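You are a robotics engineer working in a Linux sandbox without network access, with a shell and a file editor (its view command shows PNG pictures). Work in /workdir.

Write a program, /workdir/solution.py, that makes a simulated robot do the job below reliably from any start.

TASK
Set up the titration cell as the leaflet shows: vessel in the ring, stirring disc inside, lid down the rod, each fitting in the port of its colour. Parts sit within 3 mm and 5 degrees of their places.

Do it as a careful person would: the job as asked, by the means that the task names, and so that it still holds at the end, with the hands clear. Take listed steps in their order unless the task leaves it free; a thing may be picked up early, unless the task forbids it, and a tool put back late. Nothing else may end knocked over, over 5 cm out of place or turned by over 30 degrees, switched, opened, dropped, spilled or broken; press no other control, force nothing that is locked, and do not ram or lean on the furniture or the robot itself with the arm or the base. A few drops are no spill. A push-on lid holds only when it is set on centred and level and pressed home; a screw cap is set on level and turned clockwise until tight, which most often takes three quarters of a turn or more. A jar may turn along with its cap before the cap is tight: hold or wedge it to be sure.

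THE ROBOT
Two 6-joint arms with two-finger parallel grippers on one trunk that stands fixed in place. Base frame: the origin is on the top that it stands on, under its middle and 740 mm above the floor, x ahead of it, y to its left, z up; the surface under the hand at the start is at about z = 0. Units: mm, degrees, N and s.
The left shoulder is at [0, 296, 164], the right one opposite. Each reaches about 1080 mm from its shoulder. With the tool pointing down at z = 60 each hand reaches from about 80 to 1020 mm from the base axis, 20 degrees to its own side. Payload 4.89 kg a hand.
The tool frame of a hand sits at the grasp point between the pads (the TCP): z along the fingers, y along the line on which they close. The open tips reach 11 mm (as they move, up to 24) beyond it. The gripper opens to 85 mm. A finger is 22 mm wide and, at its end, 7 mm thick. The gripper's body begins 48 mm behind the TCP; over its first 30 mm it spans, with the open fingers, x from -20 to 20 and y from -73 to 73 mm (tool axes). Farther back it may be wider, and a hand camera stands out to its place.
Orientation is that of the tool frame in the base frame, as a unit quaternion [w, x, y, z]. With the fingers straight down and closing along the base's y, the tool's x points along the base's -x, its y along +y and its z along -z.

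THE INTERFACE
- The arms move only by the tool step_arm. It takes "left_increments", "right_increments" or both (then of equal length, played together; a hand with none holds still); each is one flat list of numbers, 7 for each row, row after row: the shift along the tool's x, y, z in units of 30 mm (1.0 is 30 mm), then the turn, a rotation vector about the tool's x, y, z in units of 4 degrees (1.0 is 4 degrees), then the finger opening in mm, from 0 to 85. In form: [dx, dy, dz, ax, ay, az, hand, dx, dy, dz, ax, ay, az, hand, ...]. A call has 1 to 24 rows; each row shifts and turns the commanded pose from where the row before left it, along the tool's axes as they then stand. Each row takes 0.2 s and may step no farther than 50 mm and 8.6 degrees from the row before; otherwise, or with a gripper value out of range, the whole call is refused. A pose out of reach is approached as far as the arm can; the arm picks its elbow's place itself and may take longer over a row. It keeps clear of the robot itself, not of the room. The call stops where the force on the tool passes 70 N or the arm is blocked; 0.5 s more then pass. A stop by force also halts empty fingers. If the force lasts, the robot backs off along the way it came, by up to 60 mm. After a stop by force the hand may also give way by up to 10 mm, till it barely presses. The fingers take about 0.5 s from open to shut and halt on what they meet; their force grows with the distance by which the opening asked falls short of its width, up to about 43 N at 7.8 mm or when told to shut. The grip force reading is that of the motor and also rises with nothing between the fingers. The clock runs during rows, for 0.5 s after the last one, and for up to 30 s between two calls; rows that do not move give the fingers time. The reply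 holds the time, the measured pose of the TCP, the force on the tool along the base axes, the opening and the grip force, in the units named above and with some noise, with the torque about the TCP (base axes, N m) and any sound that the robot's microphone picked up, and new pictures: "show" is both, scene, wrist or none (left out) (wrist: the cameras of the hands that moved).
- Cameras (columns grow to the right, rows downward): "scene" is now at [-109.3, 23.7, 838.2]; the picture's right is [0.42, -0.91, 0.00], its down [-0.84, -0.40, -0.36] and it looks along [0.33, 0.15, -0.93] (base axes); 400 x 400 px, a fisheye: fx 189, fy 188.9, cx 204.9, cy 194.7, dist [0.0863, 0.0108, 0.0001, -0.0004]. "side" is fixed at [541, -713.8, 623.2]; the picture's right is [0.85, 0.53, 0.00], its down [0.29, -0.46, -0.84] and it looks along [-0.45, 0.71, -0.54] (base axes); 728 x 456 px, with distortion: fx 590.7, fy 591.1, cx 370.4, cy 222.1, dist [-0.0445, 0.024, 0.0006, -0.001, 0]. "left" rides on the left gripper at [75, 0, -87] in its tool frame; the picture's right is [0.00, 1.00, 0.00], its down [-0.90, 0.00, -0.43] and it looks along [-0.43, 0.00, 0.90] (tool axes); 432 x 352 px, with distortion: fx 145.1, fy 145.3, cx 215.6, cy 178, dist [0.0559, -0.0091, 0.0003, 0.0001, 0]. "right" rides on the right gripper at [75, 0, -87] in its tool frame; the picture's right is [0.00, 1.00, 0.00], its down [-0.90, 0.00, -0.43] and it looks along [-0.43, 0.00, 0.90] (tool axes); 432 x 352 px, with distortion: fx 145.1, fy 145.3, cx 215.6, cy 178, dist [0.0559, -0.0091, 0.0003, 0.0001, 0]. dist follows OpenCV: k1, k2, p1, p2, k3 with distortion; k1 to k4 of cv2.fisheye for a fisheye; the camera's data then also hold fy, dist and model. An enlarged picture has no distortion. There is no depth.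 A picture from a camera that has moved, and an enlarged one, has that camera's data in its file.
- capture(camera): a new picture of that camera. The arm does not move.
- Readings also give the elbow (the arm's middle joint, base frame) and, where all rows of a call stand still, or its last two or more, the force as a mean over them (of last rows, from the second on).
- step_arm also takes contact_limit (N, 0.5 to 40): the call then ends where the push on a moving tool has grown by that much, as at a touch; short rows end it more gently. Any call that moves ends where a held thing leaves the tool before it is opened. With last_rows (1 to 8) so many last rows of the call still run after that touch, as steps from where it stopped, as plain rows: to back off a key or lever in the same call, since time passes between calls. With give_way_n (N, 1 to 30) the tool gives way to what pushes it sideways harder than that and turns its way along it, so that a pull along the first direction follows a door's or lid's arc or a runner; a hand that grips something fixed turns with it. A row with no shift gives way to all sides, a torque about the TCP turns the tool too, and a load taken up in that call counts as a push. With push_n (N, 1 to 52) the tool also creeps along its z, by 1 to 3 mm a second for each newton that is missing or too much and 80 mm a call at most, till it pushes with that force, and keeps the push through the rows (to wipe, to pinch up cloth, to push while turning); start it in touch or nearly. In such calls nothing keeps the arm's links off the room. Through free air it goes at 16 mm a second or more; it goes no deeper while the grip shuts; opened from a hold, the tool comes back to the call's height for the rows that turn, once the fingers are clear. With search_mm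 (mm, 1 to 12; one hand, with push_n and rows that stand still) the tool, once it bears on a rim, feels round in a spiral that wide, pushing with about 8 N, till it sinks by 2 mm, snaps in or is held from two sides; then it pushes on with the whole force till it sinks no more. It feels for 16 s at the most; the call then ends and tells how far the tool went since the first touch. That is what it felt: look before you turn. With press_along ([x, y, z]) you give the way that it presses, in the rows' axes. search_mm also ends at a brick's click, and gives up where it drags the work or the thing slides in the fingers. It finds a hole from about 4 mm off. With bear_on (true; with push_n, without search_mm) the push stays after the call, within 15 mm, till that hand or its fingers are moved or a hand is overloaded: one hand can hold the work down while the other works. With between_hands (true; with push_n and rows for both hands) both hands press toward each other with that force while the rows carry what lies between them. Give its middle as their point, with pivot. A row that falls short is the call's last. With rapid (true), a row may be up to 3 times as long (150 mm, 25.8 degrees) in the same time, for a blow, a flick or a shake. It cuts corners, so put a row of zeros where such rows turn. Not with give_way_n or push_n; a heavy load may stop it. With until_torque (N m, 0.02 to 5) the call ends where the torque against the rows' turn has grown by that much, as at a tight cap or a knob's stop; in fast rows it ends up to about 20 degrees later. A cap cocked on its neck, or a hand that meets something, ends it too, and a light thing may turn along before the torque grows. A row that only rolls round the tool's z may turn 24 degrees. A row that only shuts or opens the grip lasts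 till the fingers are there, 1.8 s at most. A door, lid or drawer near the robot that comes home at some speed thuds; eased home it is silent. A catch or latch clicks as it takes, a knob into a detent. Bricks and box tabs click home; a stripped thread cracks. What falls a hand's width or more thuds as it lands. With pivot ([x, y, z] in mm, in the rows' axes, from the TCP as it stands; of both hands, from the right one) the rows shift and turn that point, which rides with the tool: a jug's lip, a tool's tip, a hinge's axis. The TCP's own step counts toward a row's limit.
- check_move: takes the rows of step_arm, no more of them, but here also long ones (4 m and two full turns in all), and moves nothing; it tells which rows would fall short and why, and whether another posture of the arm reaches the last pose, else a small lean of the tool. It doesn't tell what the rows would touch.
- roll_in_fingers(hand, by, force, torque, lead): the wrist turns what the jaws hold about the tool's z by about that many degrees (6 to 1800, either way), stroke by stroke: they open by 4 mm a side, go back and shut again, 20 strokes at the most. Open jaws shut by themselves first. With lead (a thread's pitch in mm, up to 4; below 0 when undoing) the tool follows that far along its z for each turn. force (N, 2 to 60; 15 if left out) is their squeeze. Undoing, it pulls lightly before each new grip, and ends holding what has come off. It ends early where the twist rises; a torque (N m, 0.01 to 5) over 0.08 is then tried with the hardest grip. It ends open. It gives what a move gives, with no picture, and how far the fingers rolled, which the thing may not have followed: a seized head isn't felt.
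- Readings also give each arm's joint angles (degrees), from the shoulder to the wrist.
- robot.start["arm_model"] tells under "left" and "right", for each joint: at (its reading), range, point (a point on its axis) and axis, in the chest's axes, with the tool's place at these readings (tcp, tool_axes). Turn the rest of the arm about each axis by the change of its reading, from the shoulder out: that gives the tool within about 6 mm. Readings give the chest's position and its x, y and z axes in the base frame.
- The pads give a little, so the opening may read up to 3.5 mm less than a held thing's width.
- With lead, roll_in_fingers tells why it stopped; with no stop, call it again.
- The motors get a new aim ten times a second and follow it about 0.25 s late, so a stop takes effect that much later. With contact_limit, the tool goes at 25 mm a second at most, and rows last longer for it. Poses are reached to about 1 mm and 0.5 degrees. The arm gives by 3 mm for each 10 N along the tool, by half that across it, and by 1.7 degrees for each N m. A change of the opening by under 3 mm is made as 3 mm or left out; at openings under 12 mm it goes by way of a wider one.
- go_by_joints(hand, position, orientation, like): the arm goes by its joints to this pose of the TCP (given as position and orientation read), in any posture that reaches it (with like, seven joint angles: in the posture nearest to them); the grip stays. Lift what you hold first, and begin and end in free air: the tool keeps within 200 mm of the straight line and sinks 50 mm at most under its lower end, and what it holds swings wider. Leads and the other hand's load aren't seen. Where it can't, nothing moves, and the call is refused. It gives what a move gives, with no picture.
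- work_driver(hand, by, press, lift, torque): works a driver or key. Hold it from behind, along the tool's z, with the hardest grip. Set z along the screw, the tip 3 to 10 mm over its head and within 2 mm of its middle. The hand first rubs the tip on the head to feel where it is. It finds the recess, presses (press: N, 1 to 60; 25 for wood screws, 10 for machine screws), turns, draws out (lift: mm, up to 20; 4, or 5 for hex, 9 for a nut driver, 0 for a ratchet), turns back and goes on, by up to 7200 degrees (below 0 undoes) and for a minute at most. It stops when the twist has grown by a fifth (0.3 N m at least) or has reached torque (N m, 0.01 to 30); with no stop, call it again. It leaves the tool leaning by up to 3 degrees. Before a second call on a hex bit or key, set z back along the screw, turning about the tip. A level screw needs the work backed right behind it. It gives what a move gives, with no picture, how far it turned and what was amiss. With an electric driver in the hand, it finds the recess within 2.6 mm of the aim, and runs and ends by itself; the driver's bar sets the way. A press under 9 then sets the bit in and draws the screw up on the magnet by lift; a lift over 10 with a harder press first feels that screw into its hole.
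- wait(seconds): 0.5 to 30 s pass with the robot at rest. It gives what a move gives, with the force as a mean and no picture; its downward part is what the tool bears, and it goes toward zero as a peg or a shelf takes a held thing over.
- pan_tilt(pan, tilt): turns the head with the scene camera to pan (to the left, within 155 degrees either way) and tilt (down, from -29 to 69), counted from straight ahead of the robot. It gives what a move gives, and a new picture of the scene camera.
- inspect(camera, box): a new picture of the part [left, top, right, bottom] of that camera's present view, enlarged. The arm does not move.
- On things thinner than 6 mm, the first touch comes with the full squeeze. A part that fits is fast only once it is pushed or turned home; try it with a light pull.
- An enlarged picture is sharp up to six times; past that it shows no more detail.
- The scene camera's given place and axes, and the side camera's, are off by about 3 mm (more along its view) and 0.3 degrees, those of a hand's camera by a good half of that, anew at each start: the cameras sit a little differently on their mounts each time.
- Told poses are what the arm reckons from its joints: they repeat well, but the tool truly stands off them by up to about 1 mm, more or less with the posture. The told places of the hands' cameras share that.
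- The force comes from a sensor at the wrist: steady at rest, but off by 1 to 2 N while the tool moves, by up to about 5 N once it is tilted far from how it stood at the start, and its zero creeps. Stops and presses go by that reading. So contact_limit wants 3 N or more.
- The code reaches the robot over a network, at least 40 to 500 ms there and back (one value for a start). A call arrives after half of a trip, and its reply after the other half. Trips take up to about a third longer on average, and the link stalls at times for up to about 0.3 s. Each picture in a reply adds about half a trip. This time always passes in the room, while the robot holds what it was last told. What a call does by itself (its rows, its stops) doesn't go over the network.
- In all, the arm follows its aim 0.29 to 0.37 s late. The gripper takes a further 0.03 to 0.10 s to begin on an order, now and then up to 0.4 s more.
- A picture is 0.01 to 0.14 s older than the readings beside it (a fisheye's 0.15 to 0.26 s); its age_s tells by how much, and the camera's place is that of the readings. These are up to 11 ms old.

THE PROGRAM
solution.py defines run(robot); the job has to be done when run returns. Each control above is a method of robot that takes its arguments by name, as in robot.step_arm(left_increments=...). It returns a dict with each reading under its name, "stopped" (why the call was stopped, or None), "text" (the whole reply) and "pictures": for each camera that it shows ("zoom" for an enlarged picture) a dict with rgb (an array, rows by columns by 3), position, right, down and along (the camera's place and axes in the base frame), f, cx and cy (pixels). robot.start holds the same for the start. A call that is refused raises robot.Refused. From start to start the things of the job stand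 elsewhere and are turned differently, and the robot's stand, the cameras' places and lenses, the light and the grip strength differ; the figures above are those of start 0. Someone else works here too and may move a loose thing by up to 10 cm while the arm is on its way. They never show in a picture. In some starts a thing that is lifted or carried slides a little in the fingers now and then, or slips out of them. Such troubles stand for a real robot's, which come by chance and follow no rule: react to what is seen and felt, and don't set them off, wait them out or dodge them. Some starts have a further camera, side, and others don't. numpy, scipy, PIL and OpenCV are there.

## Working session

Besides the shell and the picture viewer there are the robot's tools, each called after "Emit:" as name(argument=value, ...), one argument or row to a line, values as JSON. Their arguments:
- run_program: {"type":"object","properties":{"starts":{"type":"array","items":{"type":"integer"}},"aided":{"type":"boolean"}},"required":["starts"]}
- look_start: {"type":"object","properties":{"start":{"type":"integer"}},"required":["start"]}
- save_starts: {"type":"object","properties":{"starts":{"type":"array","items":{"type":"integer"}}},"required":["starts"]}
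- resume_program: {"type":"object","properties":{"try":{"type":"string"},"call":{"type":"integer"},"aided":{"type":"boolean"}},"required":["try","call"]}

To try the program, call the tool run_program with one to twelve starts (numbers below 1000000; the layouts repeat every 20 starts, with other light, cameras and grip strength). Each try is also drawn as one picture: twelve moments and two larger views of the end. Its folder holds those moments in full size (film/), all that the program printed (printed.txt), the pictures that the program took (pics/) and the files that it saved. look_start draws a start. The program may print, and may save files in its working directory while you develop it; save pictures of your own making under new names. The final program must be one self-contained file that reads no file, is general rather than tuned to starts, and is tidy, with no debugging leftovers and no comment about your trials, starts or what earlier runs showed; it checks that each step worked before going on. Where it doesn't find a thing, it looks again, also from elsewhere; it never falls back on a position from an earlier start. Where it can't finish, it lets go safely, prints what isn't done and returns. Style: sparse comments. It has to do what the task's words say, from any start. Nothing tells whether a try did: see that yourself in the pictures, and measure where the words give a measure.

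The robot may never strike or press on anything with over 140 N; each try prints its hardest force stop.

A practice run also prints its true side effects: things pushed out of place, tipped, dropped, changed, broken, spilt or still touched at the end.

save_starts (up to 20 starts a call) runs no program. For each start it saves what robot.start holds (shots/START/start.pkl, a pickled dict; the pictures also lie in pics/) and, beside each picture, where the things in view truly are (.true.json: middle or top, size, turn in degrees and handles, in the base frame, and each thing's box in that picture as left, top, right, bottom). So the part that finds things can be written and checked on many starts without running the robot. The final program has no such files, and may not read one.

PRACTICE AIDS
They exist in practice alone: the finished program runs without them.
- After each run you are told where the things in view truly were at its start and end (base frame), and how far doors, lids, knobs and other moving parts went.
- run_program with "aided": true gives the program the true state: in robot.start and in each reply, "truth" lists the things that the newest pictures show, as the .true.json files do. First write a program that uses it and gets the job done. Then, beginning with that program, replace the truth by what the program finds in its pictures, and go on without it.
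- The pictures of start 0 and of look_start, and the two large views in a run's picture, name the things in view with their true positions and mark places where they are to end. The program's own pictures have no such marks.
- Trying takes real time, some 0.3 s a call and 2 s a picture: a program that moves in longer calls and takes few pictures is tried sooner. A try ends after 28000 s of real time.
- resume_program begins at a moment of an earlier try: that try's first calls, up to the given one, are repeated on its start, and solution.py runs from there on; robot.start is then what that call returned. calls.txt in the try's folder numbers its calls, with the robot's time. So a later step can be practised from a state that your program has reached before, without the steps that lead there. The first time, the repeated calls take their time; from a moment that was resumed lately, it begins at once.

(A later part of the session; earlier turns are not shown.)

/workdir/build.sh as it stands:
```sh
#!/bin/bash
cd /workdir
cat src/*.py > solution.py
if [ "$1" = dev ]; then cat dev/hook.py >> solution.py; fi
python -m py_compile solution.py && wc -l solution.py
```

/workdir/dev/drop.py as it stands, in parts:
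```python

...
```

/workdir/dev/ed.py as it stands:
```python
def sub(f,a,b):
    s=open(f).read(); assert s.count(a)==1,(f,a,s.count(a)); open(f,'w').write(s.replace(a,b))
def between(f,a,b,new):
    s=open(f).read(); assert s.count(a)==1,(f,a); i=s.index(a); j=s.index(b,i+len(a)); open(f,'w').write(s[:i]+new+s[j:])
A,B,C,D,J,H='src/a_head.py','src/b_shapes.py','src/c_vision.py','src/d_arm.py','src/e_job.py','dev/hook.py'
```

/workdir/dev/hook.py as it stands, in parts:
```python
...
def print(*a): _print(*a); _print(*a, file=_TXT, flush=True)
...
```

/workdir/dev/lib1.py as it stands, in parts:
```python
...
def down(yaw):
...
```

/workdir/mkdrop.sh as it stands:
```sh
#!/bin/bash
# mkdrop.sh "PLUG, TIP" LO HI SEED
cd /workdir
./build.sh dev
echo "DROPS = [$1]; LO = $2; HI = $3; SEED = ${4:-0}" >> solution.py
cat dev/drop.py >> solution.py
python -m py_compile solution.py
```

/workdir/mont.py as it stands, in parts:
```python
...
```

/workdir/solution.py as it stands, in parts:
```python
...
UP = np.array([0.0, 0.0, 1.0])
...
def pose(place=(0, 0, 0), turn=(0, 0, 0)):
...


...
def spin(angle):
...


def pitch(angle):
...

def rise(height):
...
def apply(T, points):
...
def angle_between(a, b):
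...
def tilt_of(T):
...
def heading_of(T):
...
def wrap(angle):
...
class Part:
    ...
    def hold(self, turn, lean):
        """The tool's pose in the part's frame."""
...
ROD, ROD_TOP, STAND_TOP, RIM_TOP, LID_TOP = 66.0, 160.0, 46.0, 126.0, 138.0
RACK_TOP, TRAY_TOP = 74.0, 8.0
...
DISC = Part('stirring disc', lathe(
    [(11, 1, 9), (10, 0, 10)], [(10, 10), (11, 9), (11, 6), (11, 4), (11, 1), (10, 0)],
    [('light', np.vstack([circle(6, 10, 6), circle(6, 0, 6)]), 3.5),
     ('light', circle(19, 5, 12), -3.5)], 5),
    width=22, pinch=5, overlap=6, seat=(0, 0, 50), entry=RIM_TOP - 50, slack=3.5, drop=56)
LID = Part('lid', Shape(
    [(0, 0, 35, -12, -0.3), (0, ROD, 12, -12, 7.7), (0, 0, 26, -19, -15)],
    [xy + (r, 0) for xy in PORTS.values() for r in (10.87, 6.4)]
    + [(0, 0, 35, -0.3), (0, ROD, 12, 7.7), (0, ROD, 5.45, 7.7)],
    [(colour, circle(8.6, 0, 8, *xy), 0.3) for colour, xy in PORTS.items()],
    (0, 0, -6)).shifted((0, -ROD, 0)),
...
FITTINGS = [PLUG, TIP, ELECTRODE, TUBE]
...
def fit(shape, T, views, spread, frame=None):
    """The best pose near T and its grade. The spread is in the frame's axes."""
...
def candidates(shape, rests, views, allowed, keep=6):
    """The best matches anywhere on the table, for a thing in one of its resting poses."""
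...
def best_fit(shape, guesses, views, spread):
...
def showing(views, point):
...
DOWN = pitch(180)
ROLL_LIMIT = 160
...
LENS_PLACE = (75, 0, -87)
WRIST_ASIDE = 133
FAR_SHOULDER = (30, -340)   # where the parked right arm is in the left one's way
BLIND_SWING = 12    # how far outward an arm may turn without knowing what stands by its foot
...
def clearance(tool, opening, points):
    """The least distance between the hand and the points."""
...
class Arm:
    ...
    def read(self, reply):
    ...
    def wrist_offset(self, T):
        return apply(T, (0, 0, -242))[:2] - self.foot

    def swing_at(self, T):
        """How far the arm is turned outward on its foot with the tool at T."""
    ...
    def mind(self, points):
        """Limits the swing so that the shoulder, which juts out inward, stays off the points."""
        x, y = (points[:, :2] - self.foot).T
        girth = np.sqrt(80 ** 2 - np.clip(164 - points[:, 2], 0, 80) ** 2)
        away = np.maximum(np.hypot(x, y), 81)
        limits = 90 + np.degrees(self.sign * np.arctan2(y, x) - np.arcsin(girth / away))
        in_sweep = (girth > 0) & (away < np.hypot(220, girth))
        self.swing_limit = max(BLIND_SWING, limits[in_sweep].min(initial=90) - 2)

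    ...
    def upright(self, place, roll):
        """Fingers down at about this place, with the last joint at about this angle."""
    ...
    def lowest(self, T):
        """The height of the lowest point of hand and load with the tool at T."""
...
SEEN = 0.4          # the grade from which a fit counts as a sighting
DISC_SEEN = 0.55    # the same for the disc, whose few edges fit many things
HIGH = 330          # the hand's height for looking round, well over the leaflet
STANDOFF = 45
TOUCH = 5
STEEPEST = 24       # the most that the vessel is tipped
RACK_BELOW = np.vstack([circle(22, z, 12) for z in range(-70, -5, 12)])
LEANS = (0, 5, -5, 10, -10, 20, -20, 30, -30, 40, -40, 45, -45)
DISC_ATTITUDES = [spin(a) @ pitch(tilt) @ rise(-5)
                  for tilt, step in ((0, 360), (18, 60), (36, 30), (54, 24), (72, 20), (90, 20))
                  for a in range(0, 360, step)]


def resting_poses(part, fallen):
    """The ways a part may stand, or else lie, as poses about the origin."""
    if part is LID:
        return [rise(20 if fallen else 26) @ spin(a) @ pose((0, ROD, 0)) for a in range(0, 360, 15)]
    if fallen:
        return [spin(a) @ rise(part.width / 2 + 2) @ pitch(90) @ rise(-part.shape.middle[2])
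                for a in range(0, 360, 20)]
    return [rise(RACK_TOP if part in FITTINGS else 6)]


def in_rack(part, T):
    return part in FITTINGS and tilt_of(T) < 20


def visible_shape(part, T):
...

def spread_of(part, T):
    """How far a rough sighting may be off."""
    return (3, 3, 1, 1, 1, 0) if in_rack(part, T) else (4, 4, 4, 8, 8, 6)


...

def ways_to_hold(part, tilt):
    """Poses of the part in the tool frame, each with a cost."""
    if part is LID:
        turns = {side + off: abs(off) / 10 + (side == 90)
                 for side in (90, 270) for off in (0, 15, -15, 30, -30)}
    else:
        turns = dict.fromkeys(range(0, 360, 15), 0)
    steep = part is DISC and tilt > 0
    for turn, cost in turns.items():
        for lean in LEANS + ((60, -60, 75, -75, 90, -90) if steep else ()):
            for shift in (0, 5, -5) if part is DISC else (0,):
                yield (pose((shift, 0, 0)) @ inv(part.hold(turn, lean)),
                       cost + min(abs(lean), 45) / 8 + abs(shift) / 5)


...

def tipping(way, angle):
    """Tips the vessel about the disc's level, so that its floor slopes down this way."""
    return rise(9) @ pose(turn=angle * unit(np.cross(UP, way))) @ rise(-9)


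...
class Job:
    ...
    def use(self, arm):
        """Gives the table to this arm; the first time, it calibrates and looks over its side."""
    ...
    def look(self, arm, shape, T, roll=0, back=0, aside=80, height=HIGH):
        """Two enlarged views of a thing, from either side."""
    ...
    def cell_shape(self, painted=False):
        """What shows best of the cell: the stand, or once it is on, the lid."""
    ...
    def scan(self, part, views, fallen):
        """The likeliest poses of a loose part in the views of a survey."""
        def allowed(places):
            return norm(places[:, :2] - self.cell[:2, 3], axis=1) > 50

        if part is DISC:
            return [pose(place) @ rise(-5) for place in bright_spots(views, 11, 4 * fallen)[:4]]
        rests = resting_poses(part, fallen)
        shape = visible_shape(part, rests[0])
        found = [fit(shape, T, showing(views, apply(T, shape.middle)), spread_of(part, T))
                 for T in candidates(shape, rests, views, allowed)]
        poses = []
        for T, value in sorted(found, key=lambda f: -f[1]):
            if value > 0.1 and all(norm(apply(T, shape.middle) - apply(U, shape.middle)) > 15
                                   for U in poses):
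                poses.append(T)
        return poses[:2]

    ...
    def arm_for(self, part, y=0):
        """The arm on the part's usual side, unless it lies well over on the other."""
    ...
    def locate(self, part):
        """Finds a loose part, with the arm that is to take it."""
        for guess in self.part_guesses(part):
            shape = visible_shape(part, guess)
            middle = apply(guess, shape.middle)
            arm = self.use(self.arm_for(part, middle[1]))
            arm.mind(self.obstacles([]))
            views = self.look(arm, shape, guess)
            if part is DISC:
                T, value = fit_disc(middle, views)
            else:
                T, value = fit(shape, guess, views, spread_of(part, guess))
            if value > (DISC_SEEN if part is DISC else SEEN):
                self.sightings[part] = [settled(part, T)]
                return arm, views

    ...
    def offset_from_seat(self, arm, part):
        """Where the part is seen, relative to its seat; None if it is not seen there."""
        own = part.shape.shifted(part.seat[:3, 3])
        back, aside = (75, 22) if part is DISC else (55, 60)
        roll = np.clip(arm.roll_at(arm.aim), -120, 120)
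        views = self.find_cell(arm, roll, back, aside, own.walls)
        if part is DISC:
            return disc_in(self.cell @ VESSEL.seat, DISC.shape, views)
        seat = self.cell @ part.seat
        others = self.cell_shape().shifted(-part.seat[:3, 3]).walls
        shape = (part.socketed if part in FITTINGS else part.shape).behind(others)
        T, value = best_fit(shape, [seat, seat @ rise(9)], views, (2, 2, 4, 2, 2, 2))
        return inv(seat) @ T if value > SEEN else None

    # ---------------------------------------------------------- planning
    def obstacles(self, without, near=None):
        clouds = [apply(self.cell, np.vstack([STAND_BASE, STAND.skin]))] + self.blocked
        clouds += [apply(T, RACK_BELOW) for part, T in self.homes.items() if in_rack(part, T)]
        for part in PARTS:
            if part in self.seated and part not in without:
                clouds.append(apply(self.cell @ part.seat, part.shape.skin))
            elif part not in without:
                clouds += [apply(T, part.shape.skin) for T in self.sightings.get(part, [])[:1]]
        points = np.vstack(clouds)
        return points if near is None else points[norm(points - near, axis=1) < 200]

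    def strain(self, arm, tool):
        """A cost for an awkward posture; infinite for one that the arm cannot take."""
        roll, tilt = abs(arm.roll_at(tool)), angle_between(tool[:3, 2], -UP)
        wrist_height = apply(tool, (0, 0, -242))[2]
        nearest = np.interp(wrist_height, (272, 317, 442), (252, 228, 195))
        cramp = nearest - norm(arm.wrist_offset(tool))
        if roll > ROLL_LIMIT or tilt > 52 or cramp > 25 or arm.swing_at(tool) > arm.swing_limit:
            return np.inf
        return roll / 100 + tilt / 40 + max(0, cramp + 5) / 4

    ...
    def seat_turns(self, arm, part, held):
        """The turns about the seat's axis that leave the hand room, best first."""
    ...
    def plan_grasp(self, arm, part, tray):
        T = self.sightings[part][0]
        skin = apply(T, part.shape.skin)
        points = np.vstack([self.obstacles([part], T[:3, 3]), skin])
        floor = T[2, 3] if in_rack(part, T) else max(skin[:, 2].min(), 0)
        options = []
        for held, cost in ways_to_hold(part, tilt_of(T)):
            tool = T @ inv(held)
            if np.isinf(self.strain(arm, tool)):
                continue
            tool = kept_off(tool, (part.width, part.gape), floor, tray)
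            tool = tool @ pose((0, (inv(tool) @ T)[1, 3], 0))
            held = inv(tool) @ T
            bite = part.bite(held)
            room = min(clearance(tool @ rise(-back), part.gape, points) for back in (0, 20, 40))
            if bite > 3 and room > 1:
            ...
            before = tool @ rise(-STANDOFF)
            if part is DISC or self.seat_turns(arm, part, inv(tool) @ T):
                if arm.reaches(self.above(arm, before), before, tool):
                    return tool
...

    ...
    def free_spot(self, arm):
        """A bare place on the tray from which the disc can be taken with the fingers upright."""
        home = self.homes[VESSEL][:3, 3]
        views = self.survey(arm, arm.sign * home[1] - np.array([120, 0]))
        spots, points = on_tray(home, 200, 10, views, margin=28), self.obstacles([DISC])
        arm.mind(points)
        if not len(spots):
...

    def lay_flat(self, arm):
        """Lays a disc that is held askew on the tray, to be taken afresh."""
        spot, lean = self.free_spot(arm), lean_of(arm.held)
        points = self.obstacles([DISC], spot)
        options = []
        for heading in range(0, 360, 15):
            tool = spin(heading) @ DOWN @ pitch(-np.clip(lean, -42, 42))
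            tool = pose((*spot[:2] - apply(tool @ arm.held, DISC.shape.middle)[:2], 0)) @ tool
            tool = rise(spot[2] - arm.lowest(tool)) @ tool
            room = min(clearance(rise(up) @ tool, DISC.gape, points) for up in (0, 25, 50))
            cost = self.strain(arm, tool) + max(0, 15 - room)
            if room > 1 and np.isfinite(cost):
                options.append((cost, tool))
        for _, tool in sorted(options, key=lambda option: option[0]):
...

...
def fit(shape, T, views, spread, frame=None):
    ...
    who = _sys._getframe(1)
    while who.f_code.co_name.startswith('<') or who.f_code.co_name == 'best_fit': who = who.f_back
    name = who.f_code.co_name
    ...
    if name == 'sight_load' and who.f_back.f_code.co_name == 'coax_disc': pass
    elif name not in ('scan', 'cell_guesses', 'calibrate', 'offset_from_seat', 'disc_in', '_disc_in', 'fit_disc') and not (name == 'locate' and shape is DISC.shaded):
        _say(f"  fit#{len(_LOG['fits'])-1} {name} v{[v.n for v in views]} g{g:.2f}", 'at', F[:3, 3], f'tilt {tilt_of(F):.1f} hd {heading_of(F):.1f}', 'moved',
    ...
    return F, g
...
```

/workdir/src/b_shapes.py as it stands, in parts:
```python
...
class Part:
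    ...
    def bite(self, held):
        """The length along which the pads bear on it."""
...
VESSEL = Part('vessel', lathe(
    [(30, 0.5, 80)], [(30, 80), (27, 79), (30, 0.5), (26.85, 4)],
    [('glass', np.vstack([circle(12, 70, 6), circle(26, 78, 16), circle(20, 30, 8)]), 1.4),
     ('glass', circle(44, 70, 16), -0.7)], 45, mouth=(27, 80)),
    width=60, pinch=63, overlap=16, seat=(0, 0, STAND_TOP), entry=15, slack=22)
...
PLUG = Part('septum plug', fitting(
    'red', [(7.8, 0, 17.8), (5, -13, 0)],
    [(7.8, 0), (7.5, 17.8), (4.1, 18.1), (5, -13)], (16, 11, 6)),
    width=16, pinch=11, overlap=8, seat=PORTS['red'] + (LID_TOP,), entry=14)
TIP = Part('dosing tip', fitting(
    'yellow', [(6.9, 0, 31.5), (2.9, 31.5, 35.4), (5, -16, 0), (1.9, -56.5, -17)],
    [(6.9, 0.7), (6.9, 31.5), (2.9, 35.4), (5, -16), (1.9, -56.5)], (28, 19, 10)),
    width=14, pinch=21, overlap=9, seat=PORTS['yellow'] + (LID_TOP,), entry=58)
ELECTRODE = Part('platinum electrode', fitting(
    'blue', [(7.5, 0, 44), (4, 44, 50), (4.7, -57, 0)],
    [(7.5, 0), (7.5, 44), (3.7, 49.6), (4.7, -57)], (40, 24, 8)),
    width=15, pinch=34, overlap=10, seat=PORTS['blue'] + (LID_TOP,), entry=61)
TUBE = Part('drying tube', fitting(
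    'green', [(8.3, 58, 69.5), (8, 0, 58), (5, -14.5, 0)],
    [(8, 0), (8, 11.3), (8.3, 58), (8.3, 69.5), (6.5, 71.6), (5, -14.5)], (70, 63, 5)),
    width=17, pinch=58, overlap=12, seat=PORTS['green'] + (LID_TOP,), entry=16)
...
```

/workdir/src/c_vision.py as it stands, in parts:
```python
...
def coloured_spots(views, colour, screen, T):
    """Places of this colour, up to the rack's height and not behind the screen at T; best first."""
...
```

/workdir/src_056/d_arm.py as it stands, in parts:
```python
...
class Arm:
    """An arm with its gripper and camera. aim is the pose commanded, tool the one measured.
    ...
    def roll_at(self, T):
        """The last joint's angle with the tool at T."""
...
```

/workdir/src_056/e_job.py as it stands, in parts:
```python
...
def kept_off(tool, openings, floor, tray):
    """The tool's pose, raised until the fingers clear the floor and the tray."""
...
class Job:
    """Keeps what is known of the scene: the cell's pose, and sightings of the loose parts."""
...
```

View /workdir/v/a.png

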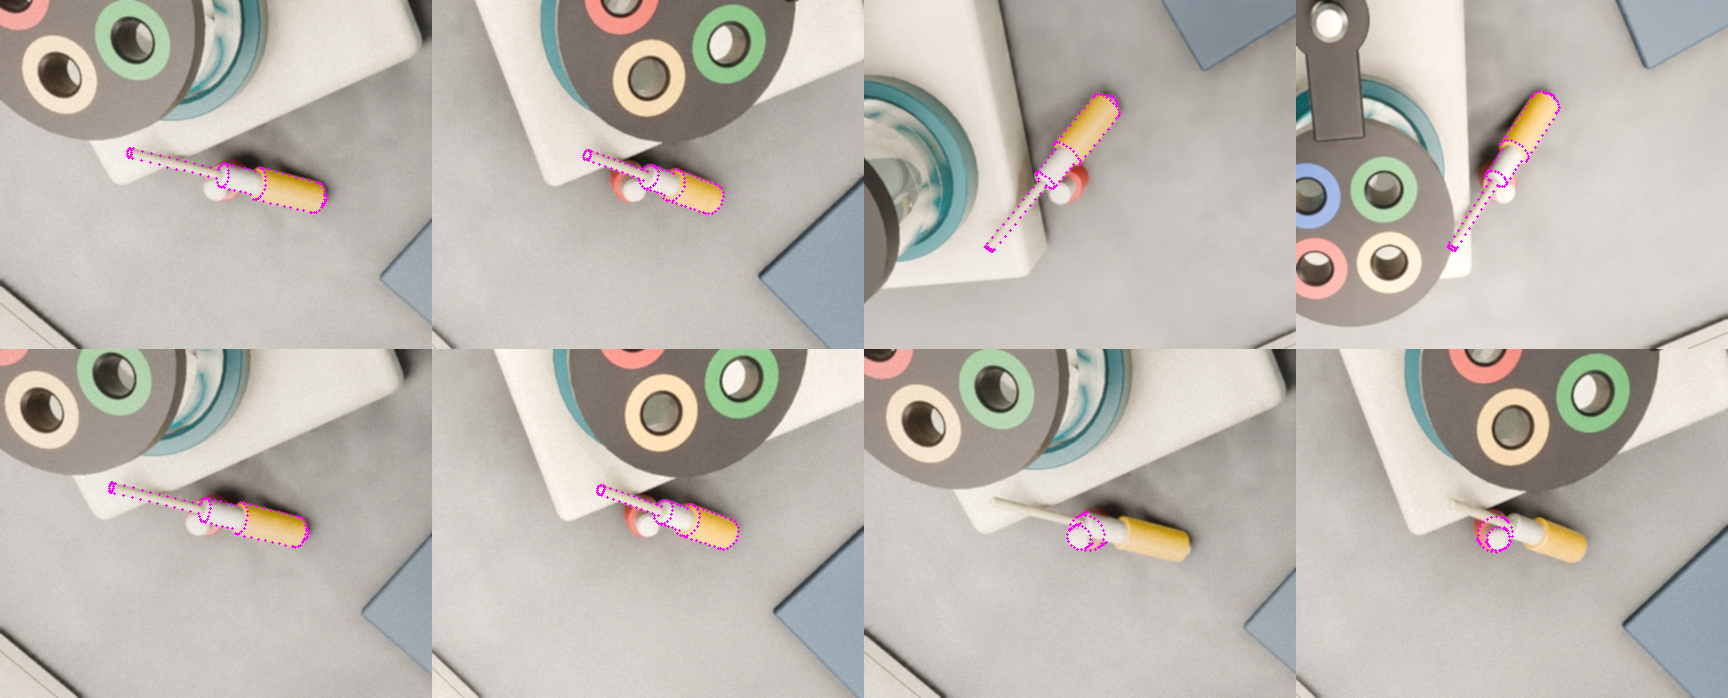

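```bash
cd /workdir && python - <<'EOF'
exec(open('dev/ed.py').read())
between(J,'LEANS = (','def in_rack(','''LEANS = (0, 5, -5, 10, -10, 20, -20, 30, -30, 40, -40, 45, -45)
STEEP_LEANS = tuple(side * lean for lean in range(60, 181, 15) for side in (1, -1))
ATTITUDES = [spin(a) @ pitch(tilt) for tilt in range(0, 181, 18)
             for a in np.arange(0, 360, 20 / max(np.sin(np.radians(tilt)), 0.01))]


def resting_poses(part, fallen):
    """The ways a part may stand, as poses about the origin."""
    if part is LID:
        return [rise(20 if fallen else 26) @ spin(a) @ pose((0, ROD, 0)) for a in range(0, 360, 15)]
    return [rise(RACK_TOP if part in FITTINGS else 6)]


''')
between(J,'def spread_of(','def ways_to_hold(','''def fit_standing(part, guess, views):
    spread = (3, 3, 1, 1, 1, 0) if in_rack(part, guess) else (4, 4, 4, 8, 8, 6)
    return fit(visible_shape(part, guess), guess, views, spread)


def fit_any_way(part, head, views):
    """Tries every attitude about its head; for the disc, a tilt has to fit clearly better."""
    guesses = [pose(head) @ T @ pose(-part.head) for T in ATTITUDES]
    if part is not DISC:
        return best_fit(part.shape, guesses, views, (4, 4, 8, 8, 8, 8))
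    guesses = [T for T in guesses if tilt_of(T) < 91]
    T, value = best_fit(part.shaded, guesses, views, (2, 2, 3, 5, 5, 5))
    flat = fit(part.shaded, pose(apply(T, part.head) - part.head), views, (2, 2, 3, 0, 0, 0))
    return flat if flat[1] > value - 0.05 else (T, value)


def settled(part, T):
    """T without what the fit cannot tell: a slight tilt, and a round part's turn."""
    middle, axis = apply(T, part.shape.middle), T[:3, 2]
    if part is DISC and axis[2] < 0:
        axis = -axis
    tilt, way = angle_between(UP, axis), np.degrees(np.arctan2(axis[1], axis[0]))
    if tilt < 4:
        tilt = way = 0
    turn = heading_of(T) - way if part is LID else 0
    return pose(middle) @ spin(way) @ pitch(tilt) @ spin(turn) @ pose(-part.shape.middle)


''')
between(J,'    steep = part is DISC and tilt > 0','def tipping(','''    steep = part is not LID and tilt > (0 if part is DISC else 30)
    for turn, cost in turns.items():
        for lean in LEANS + (STEEP_LEANS if steep else ()):
            for shift in (0, 5, -5) if part is DISC else (0,):
                yield (pose((shift, 0, 0)) @ inv(part.hold(turn, lean)),
                       cost + min(abs(lean), 45) / 8 + abs(shift) / 5)


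def off_flat(part, held):
    """How far the part is from lying flat while the fingers point down."""
    lean = np.degrees(np.arctan2(held[0, 2], held[2, 2]))
    return wrap(2 * (lean if part is DISC else lean - 90)) / 2


def askew(part, held):
    """Whether it is held so that the hand could not bring it to its seat."""
    if part is DISC:
        return abs(off_flat(part, held)) > 6 or abs(apply(held, part.head)[0]) > 2.5
    return part is not LID and angle_between(held[:3, 2], -UP) > 51


''')
between(J,'''        rests = resting_poses(part, fallen)
''','        poses = []\n','''        if fallen and part is not LID:
            spots = coloured_spots(views, part.shape.paint[0][0], self.cell_shape(), self.cell)
            return [pose(place) @ pitch(90) @ pose(-part.head) for place in spots]
        rests = resting_poses(part, fallen)
        found = [fit_standing(part, T, showing(views, apply(T, part.shape.middle)))
                 for T in candidates(visible_shape(part, rests[0]), rests, views, allowed)]
''')
sub(J,'''            if value > 0.1 and all(norm(apply(T, shape.middle) - apply(U, shape.middle)) > 15
                                   for U in poses):
''','''            middle = apply(T, part.shape.middle)
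            if value > 0.1 and all(norm(middle - apply(U, part.shape.middle)) > 15 for U in poses):
''')
between(J,'''            shape = visible_shape(part, guess)
            middle = apply(guess, shape.middle)''','            if value > (DISC_SEEN','''            head = apply(guess, part.head)
            arm = self.use(self.arm_for(part, head[1]))
            arm.mind(self.obstacles([]))
            views = self.look(arm, visible_shape(part, guess), guess)
            if part is DISC or (part is not LID and tilt_of(guess) > 45):
                T, value = fit_any_way(part, head, views)
            else:
                T, value = fit_standing(part, guess, views)
''')
sub(J,'''        return inv(seat) @ T if value > SEEN else None
''','''        return inv(seat) @ T if value > SEEN and T[2, 3] > seat[2, 3] - 3 else None
''')
sub(J,'''        clouds += [apply(T, RACK_BELOW) for part, T in self.homes.items() if in_rack(part, T)]
''','''        racked = [*self.homes.items()] + [(p, T) for p, Ts in self.sightings.items() for T in Ts[:1]]
        clouds += [apply(T, RACK_BELOW) for part, T in racked if in_rack(part, T)]
''')
sub(J,"norm(points - near, axis=1) < 200]","norm(points - near, axis=1) < 280]")
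sub(J,'''        wrist_height = apply(tool, (0, 0, -242))[2]
        nearest = np.interp(wrist_height, (272, 317, 442), (252, 228, 195))
        cramp = nearest - norm(arm.wrist_offset(tool))
        if roll > ROLL_LIMIT or tilt > 52 or cramp > 25 or arm.swing_at(tool) > arm.swing_limit:
            return np.inf
''','''        ahead, _, height = apply(tool, WRIST)
        cramp = np.interp(height, (272, 317, 442), (252, 228, 195)) - norm(arm.wrist_offset(tool))
        if (roll > ROLL_LIMIT or tilt > 52 or cramp > 25 or arm.swing_at(tool) > arm.swing_limit
                or (ahead > FAR and height < HIGH - 30)):
            return np.inf
''')
sub(J,"STANDOFF = 45\n","FAR = 475           # a wrist that is lower than that reaches no farther ahead\nSTANDOFF = 45\n")
sub(D,"WRIST_ASIDE = 133\n","WRIST, WRIST_ASIDE = (0, 0, -242), 133\n")
sub(D,"apply(T, (0, 0, -242))[:2]","apply(T, WRIST)[:2]")
sub(D,"limits[in_sweep].min(initial=90) - 2","limits[in_sweep].min(initial=62) - 2")
sub(J,'''            if part is DISC or self.seat_turns(arm, part, inv(tool) @ T):
''','''            held = inv(tool) @ T
            if part is DISC or askew(part, held) or self.seat_turns(arm, part, held):
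''')
sub(J,'''        """A bare place on the tray from which the disc can be taken with the fingers upright."""''','''        """A bare place on the tray that the hand reaches with its fingers upright."""''')
sub(J,"self.obstacles([DISC])\n","self.obstacles([arm.part])\n")
between(J,'    def lay_flat(','            if room > 1 and np.isfinite(cost):','''    def lay_flat(self, arm):
        """Lays a part that is held askew on the tray, head outward, to be taken afresh."""
        part, spot = arm.part, self.free_spot(arm)
        points = self.obstacles([part], spot)
        options = []
        for heading in range(0, 360, 15):
            tool = spin(heading) @ DOWN @ pitch(-np.clip(off_flat(part, arm.held), -42, 42))
            tool = pose((*spot[:2] - apply(tool @ arm.held, part.head)[:2], 0)) @ tool
            tool = rise(spot[2] - arm.lowest(tool)) @ tool
            room = min(clearance(rise(up) @ tool, part.gape, points) for up in (0, 25, 50))
            outward = (tool @ arm.held)[:2, 2] @ np.sign(spot[:2])
            cost = self.strain(arm, tool) + max(0, 15 - room) - 2 * outward
''')
sub(H,"'fit_disc')","'fit_any_way')")
sub(H,"while who.f_code.co_name.startswith('<') or who.f_code.co_name == 'best_fit'","while who.f_code.co_name.startswith('<') or who.f_code.co_name in ('best_fit', 'fit_standing')")
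EOF
./mkdrop.sh "PLUG, TIP, ELECTRODE, TUBE" 2 5; awk 'length>100{print FILENAME": "FNR}' src/*.py; python -m pyflakes solution.py 2>/dev/null | head
```

```text
1534 solution.py
src/e_job.py: 335
```

Emit:
run_program(
  starts=[64,65],
  aided=true,
)

```text
start 64: the program ran to its end; ended at 517 s after 324 calls; force stops 0; side effects: none; picture: runs/058_start64/film.png
truly, at the start (base frame, mm): titration stand middle [293.0, -14.0, 80.0], turned 111.0 degrees; titration vessel middle [372.0, 364.0, 48.0], turned 126.0 degrees; stirring disc middle [299.0, 312.0, 13.0], turned -75.0 degrees; cell lid middle [342.0, 246.0, 22.0], turned -57.0 degrees; septum plug middle [334.0, -266.0, 76.0], turned -113.0 degrees; dosing tip middle [367.0, -189.0, 61.0], turned -113.0 degrees; platinum electrode middle [317.0, -304.0, 69.0], turned -113.0 degrees; drying tube middle [351.0, -227.0, 102.0], turned -113.0 degrees; titration cell leaflet middle [592.0, -44.0, 133.0], turned -85.0 degrees; lens wipe box middle [640.0, -460.0, 35.0], turned -97.0 degrees; cell parts holder middle [351.0, 264.0, 4.0], turned -75.0 degrees; fitting holder middle [339.0, -245.0, 37.0], turned -113.0 degrees
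truly, at the end (base frame, mm): titration stand middle [293.0, -14.0, 80.0], turned 111.0 degrees; titration vessel middle [306.0, -8.0, 86.0], turned 87.0 degrees; stirring disc middle [305.0, -9.0, 55.0], turned -114.0 degrees; cell lid middle [286.0, -16.0, 133.0], turned 111.0 degrees; septum plug middle [396.0, -38.0, 8.0], turned -54.0 degrees; dosing tip middle [367.0, -189.0, 61.0], turned -113.0 degrees; platinum electrode middle [317.0, -304.0, 69.0], turned -113.0 degrees; drying tube middle [351.0, -227.0, 102.0], turned -113.0 degrees; lens wipe box middle [640.0, -460.0, 35.0], turned -97.0 degrees
septum plug: it slipped out of the fingers
septum plug: there is no way to take hold of it
septum plug: there is no way to take hold of it
septum plug: there is no way to take hold of it
septum plug: there is no way to take hold of it
septum plug: there is no way to take hold of it
septum plug: there is no way to take hold of it
septum plug: there is no way to take hold of it
septum plug: there is no way to take hold of it
septum plug: there is no way to take hold of it
septum plug: there is no way to take hold of it
septum plug: there is no way to take hold of it
septum plug: there is no way to take hold of it
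septum plug: there is no way to take hold of it
septum plug: there is no way to take hold of it
septum plug: there is no way to take hold of it
septum plug: there is no way to take hold of it
septum plug: there is no way to take hold of it
septum plug: there is no way to take hold of it
Not done: septum plug, dosing tip, platinum electrode, drying tube
views 131 cpu 135

start 65: the program ran to its end; ended at 764 s after 467 calls; force stops 0; side effects: none; picture: runs/058_start65/film.png
truly, at the start (base frame, mm): titration stand middle [346.0, 31.0, 80.0], turned 68.0 degrees; titration vessel middle [367.0, 351.0, 48.0], turned 57.0 degrees; stirring disc middle [274.0, 314.0, 13.0], turned -87.0 degrees; cell lid middle [279.0, 185.0, 22.0], turned -29.0 degrees; septum plug middle [297.0, -268.0, 76.0], turned -82.0 degrees; dosing tip middle [285.0, -185.0, 61.0], turned -82.0 degrees; platinum electrode middle [303.0, -310.0, 69.0], turned -82.0 degrees; drying tube middle [291.0, -227.0, 102.0], turned -82.0 degrees; titration cell leaflet middle [619.0, 14.0, 133.0], turned -91.0 degrees; fitting holder middle [290.0, -248.0, 37.0], turned -82.0 degrees; lens wipe box middle [640.0, -460.0, 35.0], turned -97.0 degrees; cell parts holder middle [315.0, 256.0, 4.0], turned -87.0 degrees
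truly, at the end (base frame, mm): titration stand middle [346.0, 31.0, 80.0], turned 68.0 degrees; titration vessel middle [359.0, 26.0, 86.0], turned 5.0 degrees; stirring disc middle [359.0, 27.0, 55.0], turned -120.0 degrees; cell lid middle [340.0, 34.0, 133.0], turned 68.0 degrees; septum plug middle [367.0, 10.0, 140.0], turned 29.0 degrees; dosing tip middle [376.0, 33.0, 125.0], turned -49.0 degrees; platinum electrode middle [268.0, -115.0, 8.0], turned 58.0 degrees; drying tube middle [295.0, -227.0, 102.0], turned -83.0 degrees; lens wipe box middle [640.0, -460.0, 35.0], turned -97.0 degrees
septum plug: it slipped out of the fingers
dosing tip: it slipped out of the fingers
platinum electrode: it slipped out of the fingers
platinum electrode: there is no way to take hold of it
platinum electrode: there is no way to take hold of it
platinum electrode: there is no way to take hold of it
platinum electrode: there is no way to take hold of it
platinum electrode: there is no way to take hold of it
platinum electrode: there is no way to take hold of it
platinum electrode: there is no way to take hold of it
platinum electrode: there is no way to take hold of it
platinum electrode: there is no way to take hold of it
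platinum electrode: there is no way to take hold of it
platinum electrode: there is no way to take hold of it
platinum electrode: there is no way to take hold of it
platinum electrode: there is no way to take hold of it
platinum electrode: there is no way to take hold of it
platinum electrode: there is no way to take hold of it
platinum electrode: there is no way to take hold of it
platinum electrode: there is no way to take hold of it
platinum electrode: there is no way to take hold of it
Not done: platinum electrode, drying tube
views 175 cpu 183
```

```bash
cd /workdir && awk '/DROPPING/{f=1} f' runs/058_start64/log.txt | head -14 | cut -c1-170;  awk '/DROPPING/{f=1} f' runs/058_start65/log.txt | grep -v "sight_load\|find_cell\|release\|SOUND" | head -75 | cut -c1-170; python dev/rv.py 058_start64:v66,v67 058_start65:v173,v174
```

```text
[164   247] DROPPING septum plug [ 333.4 -266.   216.9]
[165   251] SOUND heard: thud
[165   251]       truth septum plug HAND [-60.1 -48.9 207.8] -54.0 90
[166   253]       truth septum plug base [396. -38.   8.] -54.0 90
[166   253] release 33 -> 32.9 (0.0s)
septum plug: it slipped out of the fingers
[170   256]   fit#167 find_cell v[53, 54] g0.86 at [305.   -8.4   0. ] tilt 0.0 hd 111.4 moved [ 0.1 -0.   0. ]
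[170   256] offset_from_seat septum plug None g0.54 #169 (0.3s)
[174   260]   fit#170 locate v[55, 56] g0.00 at [ 329.4 -265.5   74.2] tilt 0.3 hd -0.0 moved [-3.9  0.1 -0.6]
[182   268] scan septum plug False  (0.3s)
[182   268] scan dosing tip False [ 365.9 -188.7   73.9] g0.68 [ 348.8 -227.    72.5] g0.46 (0.5s)
[182   268] scan platinum electrode False [ 316.1 -304.6   74.1] g0.82 (0.2s)
[182   268] scan drying tube False [ 349.4 -227.3   74.1] g0.76 (0.4s)
[182   268] scan septum plug True [379.1 -41.    8. ] g0.00 [364.1 -68.   50. ] g0.00 [ 511.1 -143.    29. ] g0.00 (0.2s)
[161   244] DROPPING septum plug [ 297.5 -269.7  121.9]
[162   247]       truth septum plug HAND [  0.1   0.2 115.7] -68.0 0
[163   248]       truth septum plug base [ 297. -269.   76.] -68.0 0
septum plug: it slipped out of the fingers
[168   254] offset_from_seat septum plug None g0.48 #163 (0.3s)
[172   258]   fit#164 locate v[54, 55] g0.87 at [ 296.9 -270.4   74.2] tilt 0.7 hd -0.0 moved [-0.4 -0.9  1. ]
[172   258] locate septum plug [ 297.  -270.3   74.2    0.     0.     0. ] g0.87 #164 (0.1s)
[173   258] plan_grasp septum plug tray 329 bite 13.0 tool [ 297.  -270.3  101.2] tilt 0 lean 0 roll 64 swing -4/60 (1.1s)
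[176   265]   fit#165 pick v[56] g0.89 at [ 297.3 -269.2   74.2] tilt 0.4 hd -0.0 moved [ 0.3  1.1 -0. ]
[176   265]   fit#166 pick v[54, 55, 56] g0.83 at [ 297.5 -270.    73. ] tilt 0.0 hd 0.0 moved [ 0.5  0.3 -1.2]
[179   271] take septum plug opening 15.6 held [   0.4    0.    27.   -90.1 -155.7    0.2] (0.0s)
[180   273]       truth septum plug HAND [ 1.2 -0.2 24.3] -68.0 0
[192   285]   fit#174 insert v[61] g0.76 at [359.2  24.9   0. ] tilt 0.0 hd 68.4 moved [-0.1  0.6 -0. ]
[192   285]   fit#175 insert v[61] g0.76 at [359.2  24.9   0. ] tilt 0.0 hd 68.3 moved [-0.1  0.6 -0. ]
[194   289] play stopped in row 11 (right hand): the force on the tool changed by as mu {'contact_limit': 14} at [367.2   9.6 172.2] F [0.1, 0.2, 1.8] (0.0s)
[196   292] lower septum plug left 4.5 xy [1.3 0.8] F [0.0, -0.4, 4.6] (0.0s)
[197   293]       truth septum plug base [367.  10. 145.] 29.0 0
[202   298] offset_from_seat septum plug [ 0.4  0.   6.4 -0.1  0.5 -0. ] g0.86 #178 (0.3s)
[205   303] play stopped in row 7 (right hand): the force on the tool changed by as muc {'contact_limit': 5} at [366.8   8.5 185.5] F [-0.1, 0.0, 2.3] (0.0s)
[206   305]       truth cell lid base [340.  34. 132.] 69.0 0
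[206   305]       truth septum plug base [367.  10. 140.] 30.0 0
[213   312] offset_from_seat septum plug [ 0.3 -0.1  0.6  0.   0.7 -0. ] g0.87 #181 (0.3s)
[217   317]   fit#182 locate v[66, 67] g0.72 at [ 285.  -186.9   74.3] tilt 0.5 hd -0.0 moved [0.7 0.3 0.2]
[217   317] locate dosing tip [ 285.1 -186.8   74.3    0.     0.     0. ] g0.72 #182 (0.1s)
[218   317] plan_grasp dosing tip tray 258 bite 18.0 tool [ 285.1 -186.8  110.3] tilt 0 lean 0 roll -53 swing -22/60 (2.1s)
[221   324]   fit#183 pick v[68] g0.82 at [ 285.  -186.5   74.7] tilt 0.3 hd 0.0 moved [-0.2  0.4  0.3]
[221   324]   fit#184 pick v[66, 67, 68] g0.73 at [ 284.9 -186.6   75.1] tilt 0.0 hd 0.0 moved [-0.2  0.1  0.8]
[224   330] take dosing tip opening 13.9 held [   0.3    0.    35.3 -109.8  142.3    0. ] (0.0s)
[225   332]       truth dosing tip HAND [-0.7 -0.4 49.5] -82.0 1
[225   332] DROPPING dosing tip [ 284.6 -186.5  176.5]
[226   336]       truth dosing tip HAND [ -0.5   5.1 163.7] -104.0 21
[227   337]       truth dosing tip base [ 279. -185.   80.] -104.0 21
dosing tip: it slipped out of the fingers
[231   341] offset_from_seat dosing tip None g0.87 #187 (0.3s)
[235   346]   fit#188 locate v[71, 72] g0.05 at [ 274.2 -186.4   75.2] tilt 0.6 hd 0.0 moved [-10.7   0.4   0.1]
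[243   353] scan dosing tip False [ 289.7 -229.1   73.2] g0.24 [ 271.8 -188.2   73.5] g0.20 (0.5s)
[243   353] scan platinum electrode False [ 302.5 -311.9   74.8] g0.73 (0.2s)
[243   353] scan drying tube False [ 290.4 -228.7   74.5] g0.67 (0.3s)
[247   358]   fit#198 locate v[77, 78] g0.15 at [ 290.1 -228.4   72.3] tilt 0.2 hd -0.0 moved [ 0.3  0.8 -0.9]
[251   362]   fit#199 locate v[79, 80] g0.13 at [ 271.7 -190.9   73. ] tilt 1.3 hd -0.0 moved [-0.  -3.  -0.5]
[251   362] scan dosing tip True [ 255.2 -188.    85. ] g0.00 [507.2 -98.   36. ] g0.00 [516.2 121.   22. ] g0.00 (0.2s)
[255   366] locate dosing tip [ 274.2 -188.1   92.    30.3    3.2 -165.3] g0.55 #319 (8.7s)
[256   366] plan_grasp dosing tip tray 269 bite 17.5 tool [ 261.7 -190.8  125.6] tilt 21 lean 0 roll 14 swing -28/60 (1.7s)
[259   379]   fit#320 pick v[83] g0.57 at [ 274.3 -186.8   90.7] tilt 18.3 hd -167.9 moved [ 0.7  1.4 -1. ]
[259   379]   fit#321 pick v[81, 82, 83] g0.43 at [ 274.2 -188.    91.9] tilt 20.8 hd -167.9 moved [ 0.   0.1 -0.1]
[262   385] take dosing tip opening 13.9 held [  0.2   0.   35.7 179.8  -0.1   0.1] (0.0s)
[263   387]       truth dosing tip HAND [-0.5  0.1 48.7] -105.0 20
[263   387]       truth platinum electrode base [ 305. -310.   69.] -84.0 0
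[263   387]       truth drying tube base [ 295. -226.  102.] -83.0 0
[263   387]       truth fitting holder base [ 293. -248.   37.] -84.0 0
[265   390]       truth dosing tip HAND [ 0.   0.3 49. ] -110.0 1
[275   398]   fit#329 insert v[88] g0.84 at [359.7  25.1   0. ] tilt 0.0 hd 68.4 moved [-0.1  0.3 -0. ]
[275   398]   fit#330 insert v[88] g0.84 at [359.7  25.1   0. ] tilt 0.0 hd 68.4 moved [-0.1  0.3 -0. ]
[279   410] play stopped in row 5 (right hand): the force on the tool changed by as muc {'contact_limit': 4} at [376.1  32.3 173.9] F [0.4, 0.3, 1.7] (0.0s)
[279   410] lower dosing tip left 0.2 xy [ 0.2 -0.1] F [0.4, 0.3, 1.7] (0.0s)
[280   411]       truth dosing tip base [376.  33. 125.] -49.0 1
[286   417] offset_from_seat dosing tip [ 0.  -0.2  0.6 -1.  -0.5 -0. ] g0.74 #333 (0.3s)
[290   422]   fit#334 locate v[91, 92] g0.80 at [ 304.3 -311.2   74.6] tilt 0.7 hd -0.0 moved [ 1.8  0.8 -0.3]
[290   422] locate platinum electrode [ 304.2 -310.9   74.6    0.     0.     0. ] g0.80 #334 (0.1s)
[291   422] plan_grasp platinum electrode tray 406 bite 18.5 tool [ 304.2 -310.9  122.5] tilt 0 lean 0 roll -6 swing 6/60 (0.8s)
[294   428]   fit#335 pick v[93] g0.80 at [ 304.8 -310.2   73.7] tilt 0.7 hd -0.0 moved [ 0.4  0.8 -0.8]
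[294   428]   fit#336 pick v[91, 92, 93] g0.68 at [ 304.1 -310.5   75. ] tilt 0.0 hd 0.0 moved [-0.1  0.4  0.4]
[297   434] take platinum electrode opening 14.9 held [  0.4   0.   48.2   0.4 179.9   0. ] (0.0s)
[298   436]       truth platinum electrode HAND [-0.1  0.9 54.8] -83.0 1
[306   444] DROPPING platinum electrode [406.3 -42.2 294.5]
[307   448]       truth platinum electrode HAND [  60.4 -139.1  286.6] 58.0 90
[308   449]       truth platinum electrode base [ 268. -115.    8.] 58.0 90
platinum electrode: it slipped out of the fingers
[312   452] offset_from_seat platinum electrode None g0.25 #343 (0.4s)
[316   457]   fit#344 locate v[99, 100] g0.00 at [ 304.1 -314.    74.9] tilt 1.3 hd 0.0 moved [-0.3 -4.  -0.1]
[325   466] scan platinum electrode False  (0.3s)
[325   466] scan drying tube False [ 294.5 -228.6   74.7] g0.66 (0.2s)
[325   466] scan platinum electrode True [ 219. -101.    8.] g0.00 [ 231. -185.    8.] g0.00 [ 231. -155.   85.] g0.00 (0.2s)
[329   472] locate platinum electrode [ 263.4 -113.2    6.  -107.3   30.8  110.6] g0.66 #469 (8.3s)
platinum electrode: there is no way to take hold of it
```

View /workdir/v/a.png

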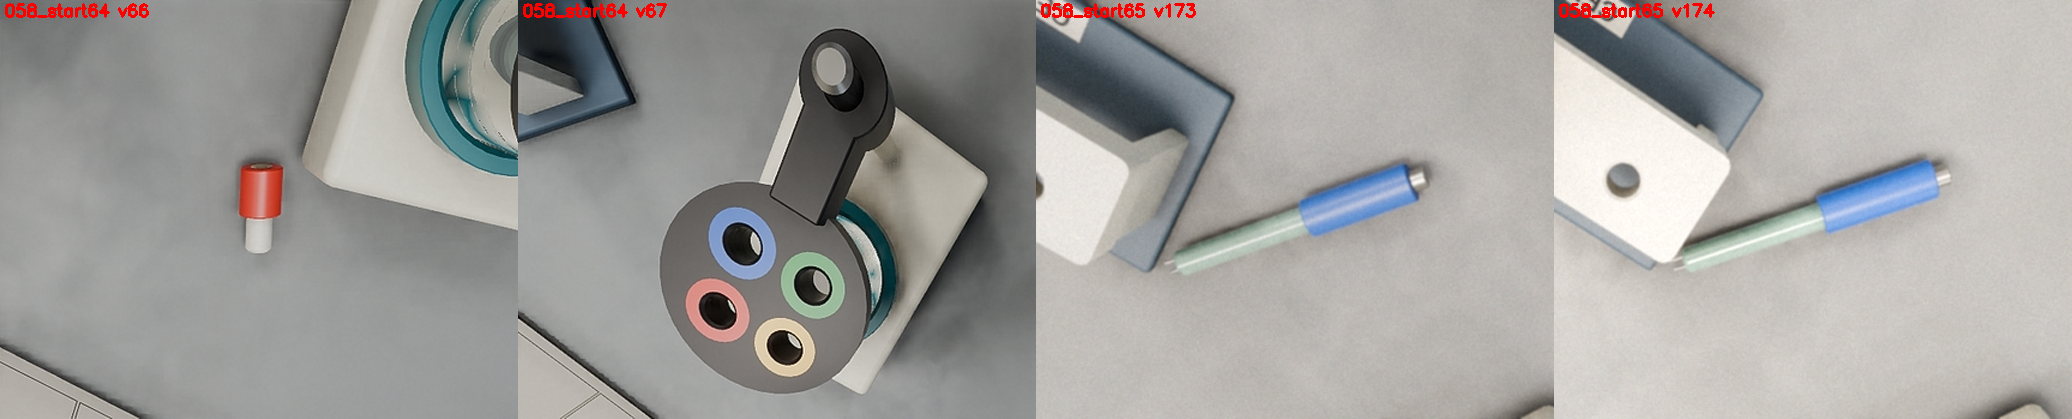

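```bash
cd /workdir && grep " locate septum" runs/058_start64/log.txt | tail -3; grep -c "reaches" runs/058_start6[45]/log.txt; cat > dev/fake.py <<'EOF'
import sys,time,collections; sys.argv=sys.argv[:1]
exec(open('dev/rv.py').read().split("if __name__")[0])
def fakearm(side):
    a=Arm.__new__(Arm); a.side=side; a.sign=1 if side=='left' else -1; a.foot=np.array([60.,420*a.sign]); a.swing_limit=60; a.part=a.held=None
    a.reaches=lambda *p: True; a.aim=a.tool=pose((330,0,330))@DOWN; return a
def fakejob(cell,seated,homes,sight):
    j=Job.__new__(Job); j.cell=cell; j.seated=seated; j.homes=homes; j.sightings=sight; j.blocked=[]; j.ceiling=200; j.left,j.right=fakearm('left'),fakearm('right'); return j
def why(j,arm,part):
    T=j.sightings[part][0]; skin=apply(T,part.shape.skin); points=np.vstack([j.obstacles([part],T[:3,3]),skin]); floor=max(skin[:,2].min(),0)
    for held,cost in ways_to_hold(part,tilt_of(T)):
        tool=T@inv(held)
        if abs(tool[2,1])>.1 or tool[2,2]>-.5: continue
        s=j.strain(arm,tool); tool=kept_off(tool,(part.width,part.gape),floor,np.zeros((0,3))); held=inv(tool)@T
        print('lean',round(angle_between(held[:3,2],-UP)),'roll',round(arm.roll_at(tool)),'r',round(norm(arm.wrist_offset(tool))),'strain',round(s,1),'bite',part.bite(held),'room',round(min(clearance(tool@rise(-b),part.gape,points) for b in (0,20,40)),1),'own',round(clearance(tool,part.gape,skin),1),'seat',len(j.seat_turns(arm,part,held)))
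EOF
cat > dev/t31.py <<'EOF'
exec(open('dev/fake.py').read())
j=fakejob(pose((359.7,25.1,0))@spin(68.4),[VESSEL,DISC,LID,PLUG,TIP],{PLUG:pose((297,-270,74)),TIP:pose((285,-187,74)),ELECTRODE:pose((304,-311,74))},{ELECTRODE:[pose((263.4,-113.2,6),(-107.3,30.8,110.6))],TUBE:[pose((294,-228,74))]})
why(j,j.right,ELECTRODE)
EOF
python dev/t31.py
```

```text
[306   480] locate septum plug [ 396.5  -36.7    8.4  106.5   34.3 -107.1] g0.66 #2149 (5.4s)
[314   494] locate septum plug [ 396.4  -36.5    8.7  107.4   34.7 -106.3] g0.67 #2272 (5.6s)
[322   508] locate septum plug [ 396.4  -36.8    7.9  106.3   34.1 -107.4] g0.67 #2395 (5.1s)
runs/058_start64/log.txt:0
runs/058_start65/log.txt:0
lean 30 roll -62 r 440 strain inf bite 8.5 room 8.5 own 8.5 seat 19
lean 40 roll -72 r 426 strain 1.9 bite 7.5 room 8.5 own 8.5 seat 17
lean 45 roll -76 r 419 strain 1.8 bite 7.0 room 8.5 own 8.5 seat 17
lean 60 roll -88 r 396 strain 1.6 bite 8.5 room 8.5 own 8.5 seat 0
lean 75 roll -98 r 377 strain 1.3 bite 15.0 room 8.5 own 8.5 seat 0
lean 90 roll -109 r 368 strain 1.1 bite 20.0 room 8.5 own 8.5 seat 0
lean 105 roll -120 r 371 strain 1.6 bite 13.0 room 8.4 own 8.5 seat 0
lean 120 roll -131 r 384 strain 2.1 bite 7.5 room 4.7 own 8.5 seat 0
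lean 135 roll -144 r 402 strain 2.6 bite 6.5 room -10.0 own 8.5 seat 0
lean 30 roll 118 r 440 strain inf bite 0.0 room 19.2 own 19.2 seat 16
lean 40 roll 108 r 426 strain 2.3 bite 0.0 room 8.6 own 8.6 seat 18
lean 45 roll 104 r 419 strain 2.1 bite 7.0 room 8.5 own 8.5 seat 18
lean 60 roll 92 r 396 strain 1.6 bite 8.5 room 8.5 own 8.5 seat 0
lean 75 roll 82 r 377 strain 1.2 bite 15.0 room 8.5 own 8.5 seat 0
lean 90 roll 71 r 368 strain 0.8 bite 20.0 room 8.5 own 8.5 seat 0
lean 105 roll 60 r 371 strain 1.0 bite 13.0 room 8.5 own 8.5 seat 0
lean 120 roll 49 r 384 strain 1.3 bite 7.5 room 8.5 own 8.5 seat 0
lean 135 roll 36 r 402 strain 1.5 bite 7.0 room -10.3 own 8.5 seat 0
```

```bash
cd /workdir && cat > dev/t31.py <<'EOF'
exec(open('dev/fake.py').read())
j=fakejob(pose((305,-8.4,0))@spin(111.4),[VESSEL,DISC,LID],{PLUG:pose((334,-266,74))},{PLUG:[pose((396.4,-36.8,7.9),(106.3,34.1,-107.4))]})
why(j,j.right,PLUG)
T=j.sightings[PLUG][0]; print(apply(inv(j.cell),[T[:3,3],apply(T,(0,0,18))]))
EOF
python dev/t31.py
```

```text
lean 30 roll 178 r 288 strain inf bite 9.5 room -15.0 own 8.7 seat 20
lean 40 roll 178 r 312 strain inf bite 8.5 room -13.7 own 8.7 seat 19
lean 45 roll 178 r 326 strain inf bite 8.0 room -14.7 own 8.7 seat 19
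lean 60 roll 178 r 377 strain inf bite 8.0 room -20.7 own 8.7 seat 0
lean 75 roll 178 r 437 strain inf bite 14.0 room -20.7 own 8.7 seat 0
lean 90 roll 178 r 502 strain inf bite 17.0 room -14.0 own 8.7 seat 0
lean 105 roll 178 r 567 strain inf bite 16.5 room -2.3 own 8.7 seat 0
lean 120 roll 179 r 628 strain inf bite 9.5 room -1.7 own 8.7 seat 0
lean 135 roll 179 r 680 strain inf bite 9.0 room -0.7 own 8.7 seat 0
lean 30 roll -2 r 288 strain inf bite 0.0 room -14.0 own 20.6 seat 22
lean 40 roll -2 r 312 strain 1.3 bite 0.0 room -13.4 own 9.0 seat 22
lean 45 roll -2 r 326 strain 1.1 bite 8.0 room -14.7 own 8.7 seat 22
lean 60 roll -2 r 377 strain 0.8 bite 8.0 room -20.7 own 8.7 seat 0
lean 75 roll -2 r 437 strain 0.4 bite 14.0 room -20.7 own 8.7 seat 0
lean 90 roll -2 r 502 strain 0.0 bite 17.0 room -14.0 own 8.7 seat 0
lean 105 roll -2 r 567 strain 0.4 bite 16.5 room -2.3 own 8.7 seat 0
lean 120 roll -1 r 628 strain inf bite 9.5 room -1.7 own 8.7 seat 0
lean 135 roll -1 r 680 strain inf bite 9.0 room -0.7 own 8.7 seat 0
[[-59.79 -74.74   7.9 ]
 [-64.2  -57.29   8.09]]
```

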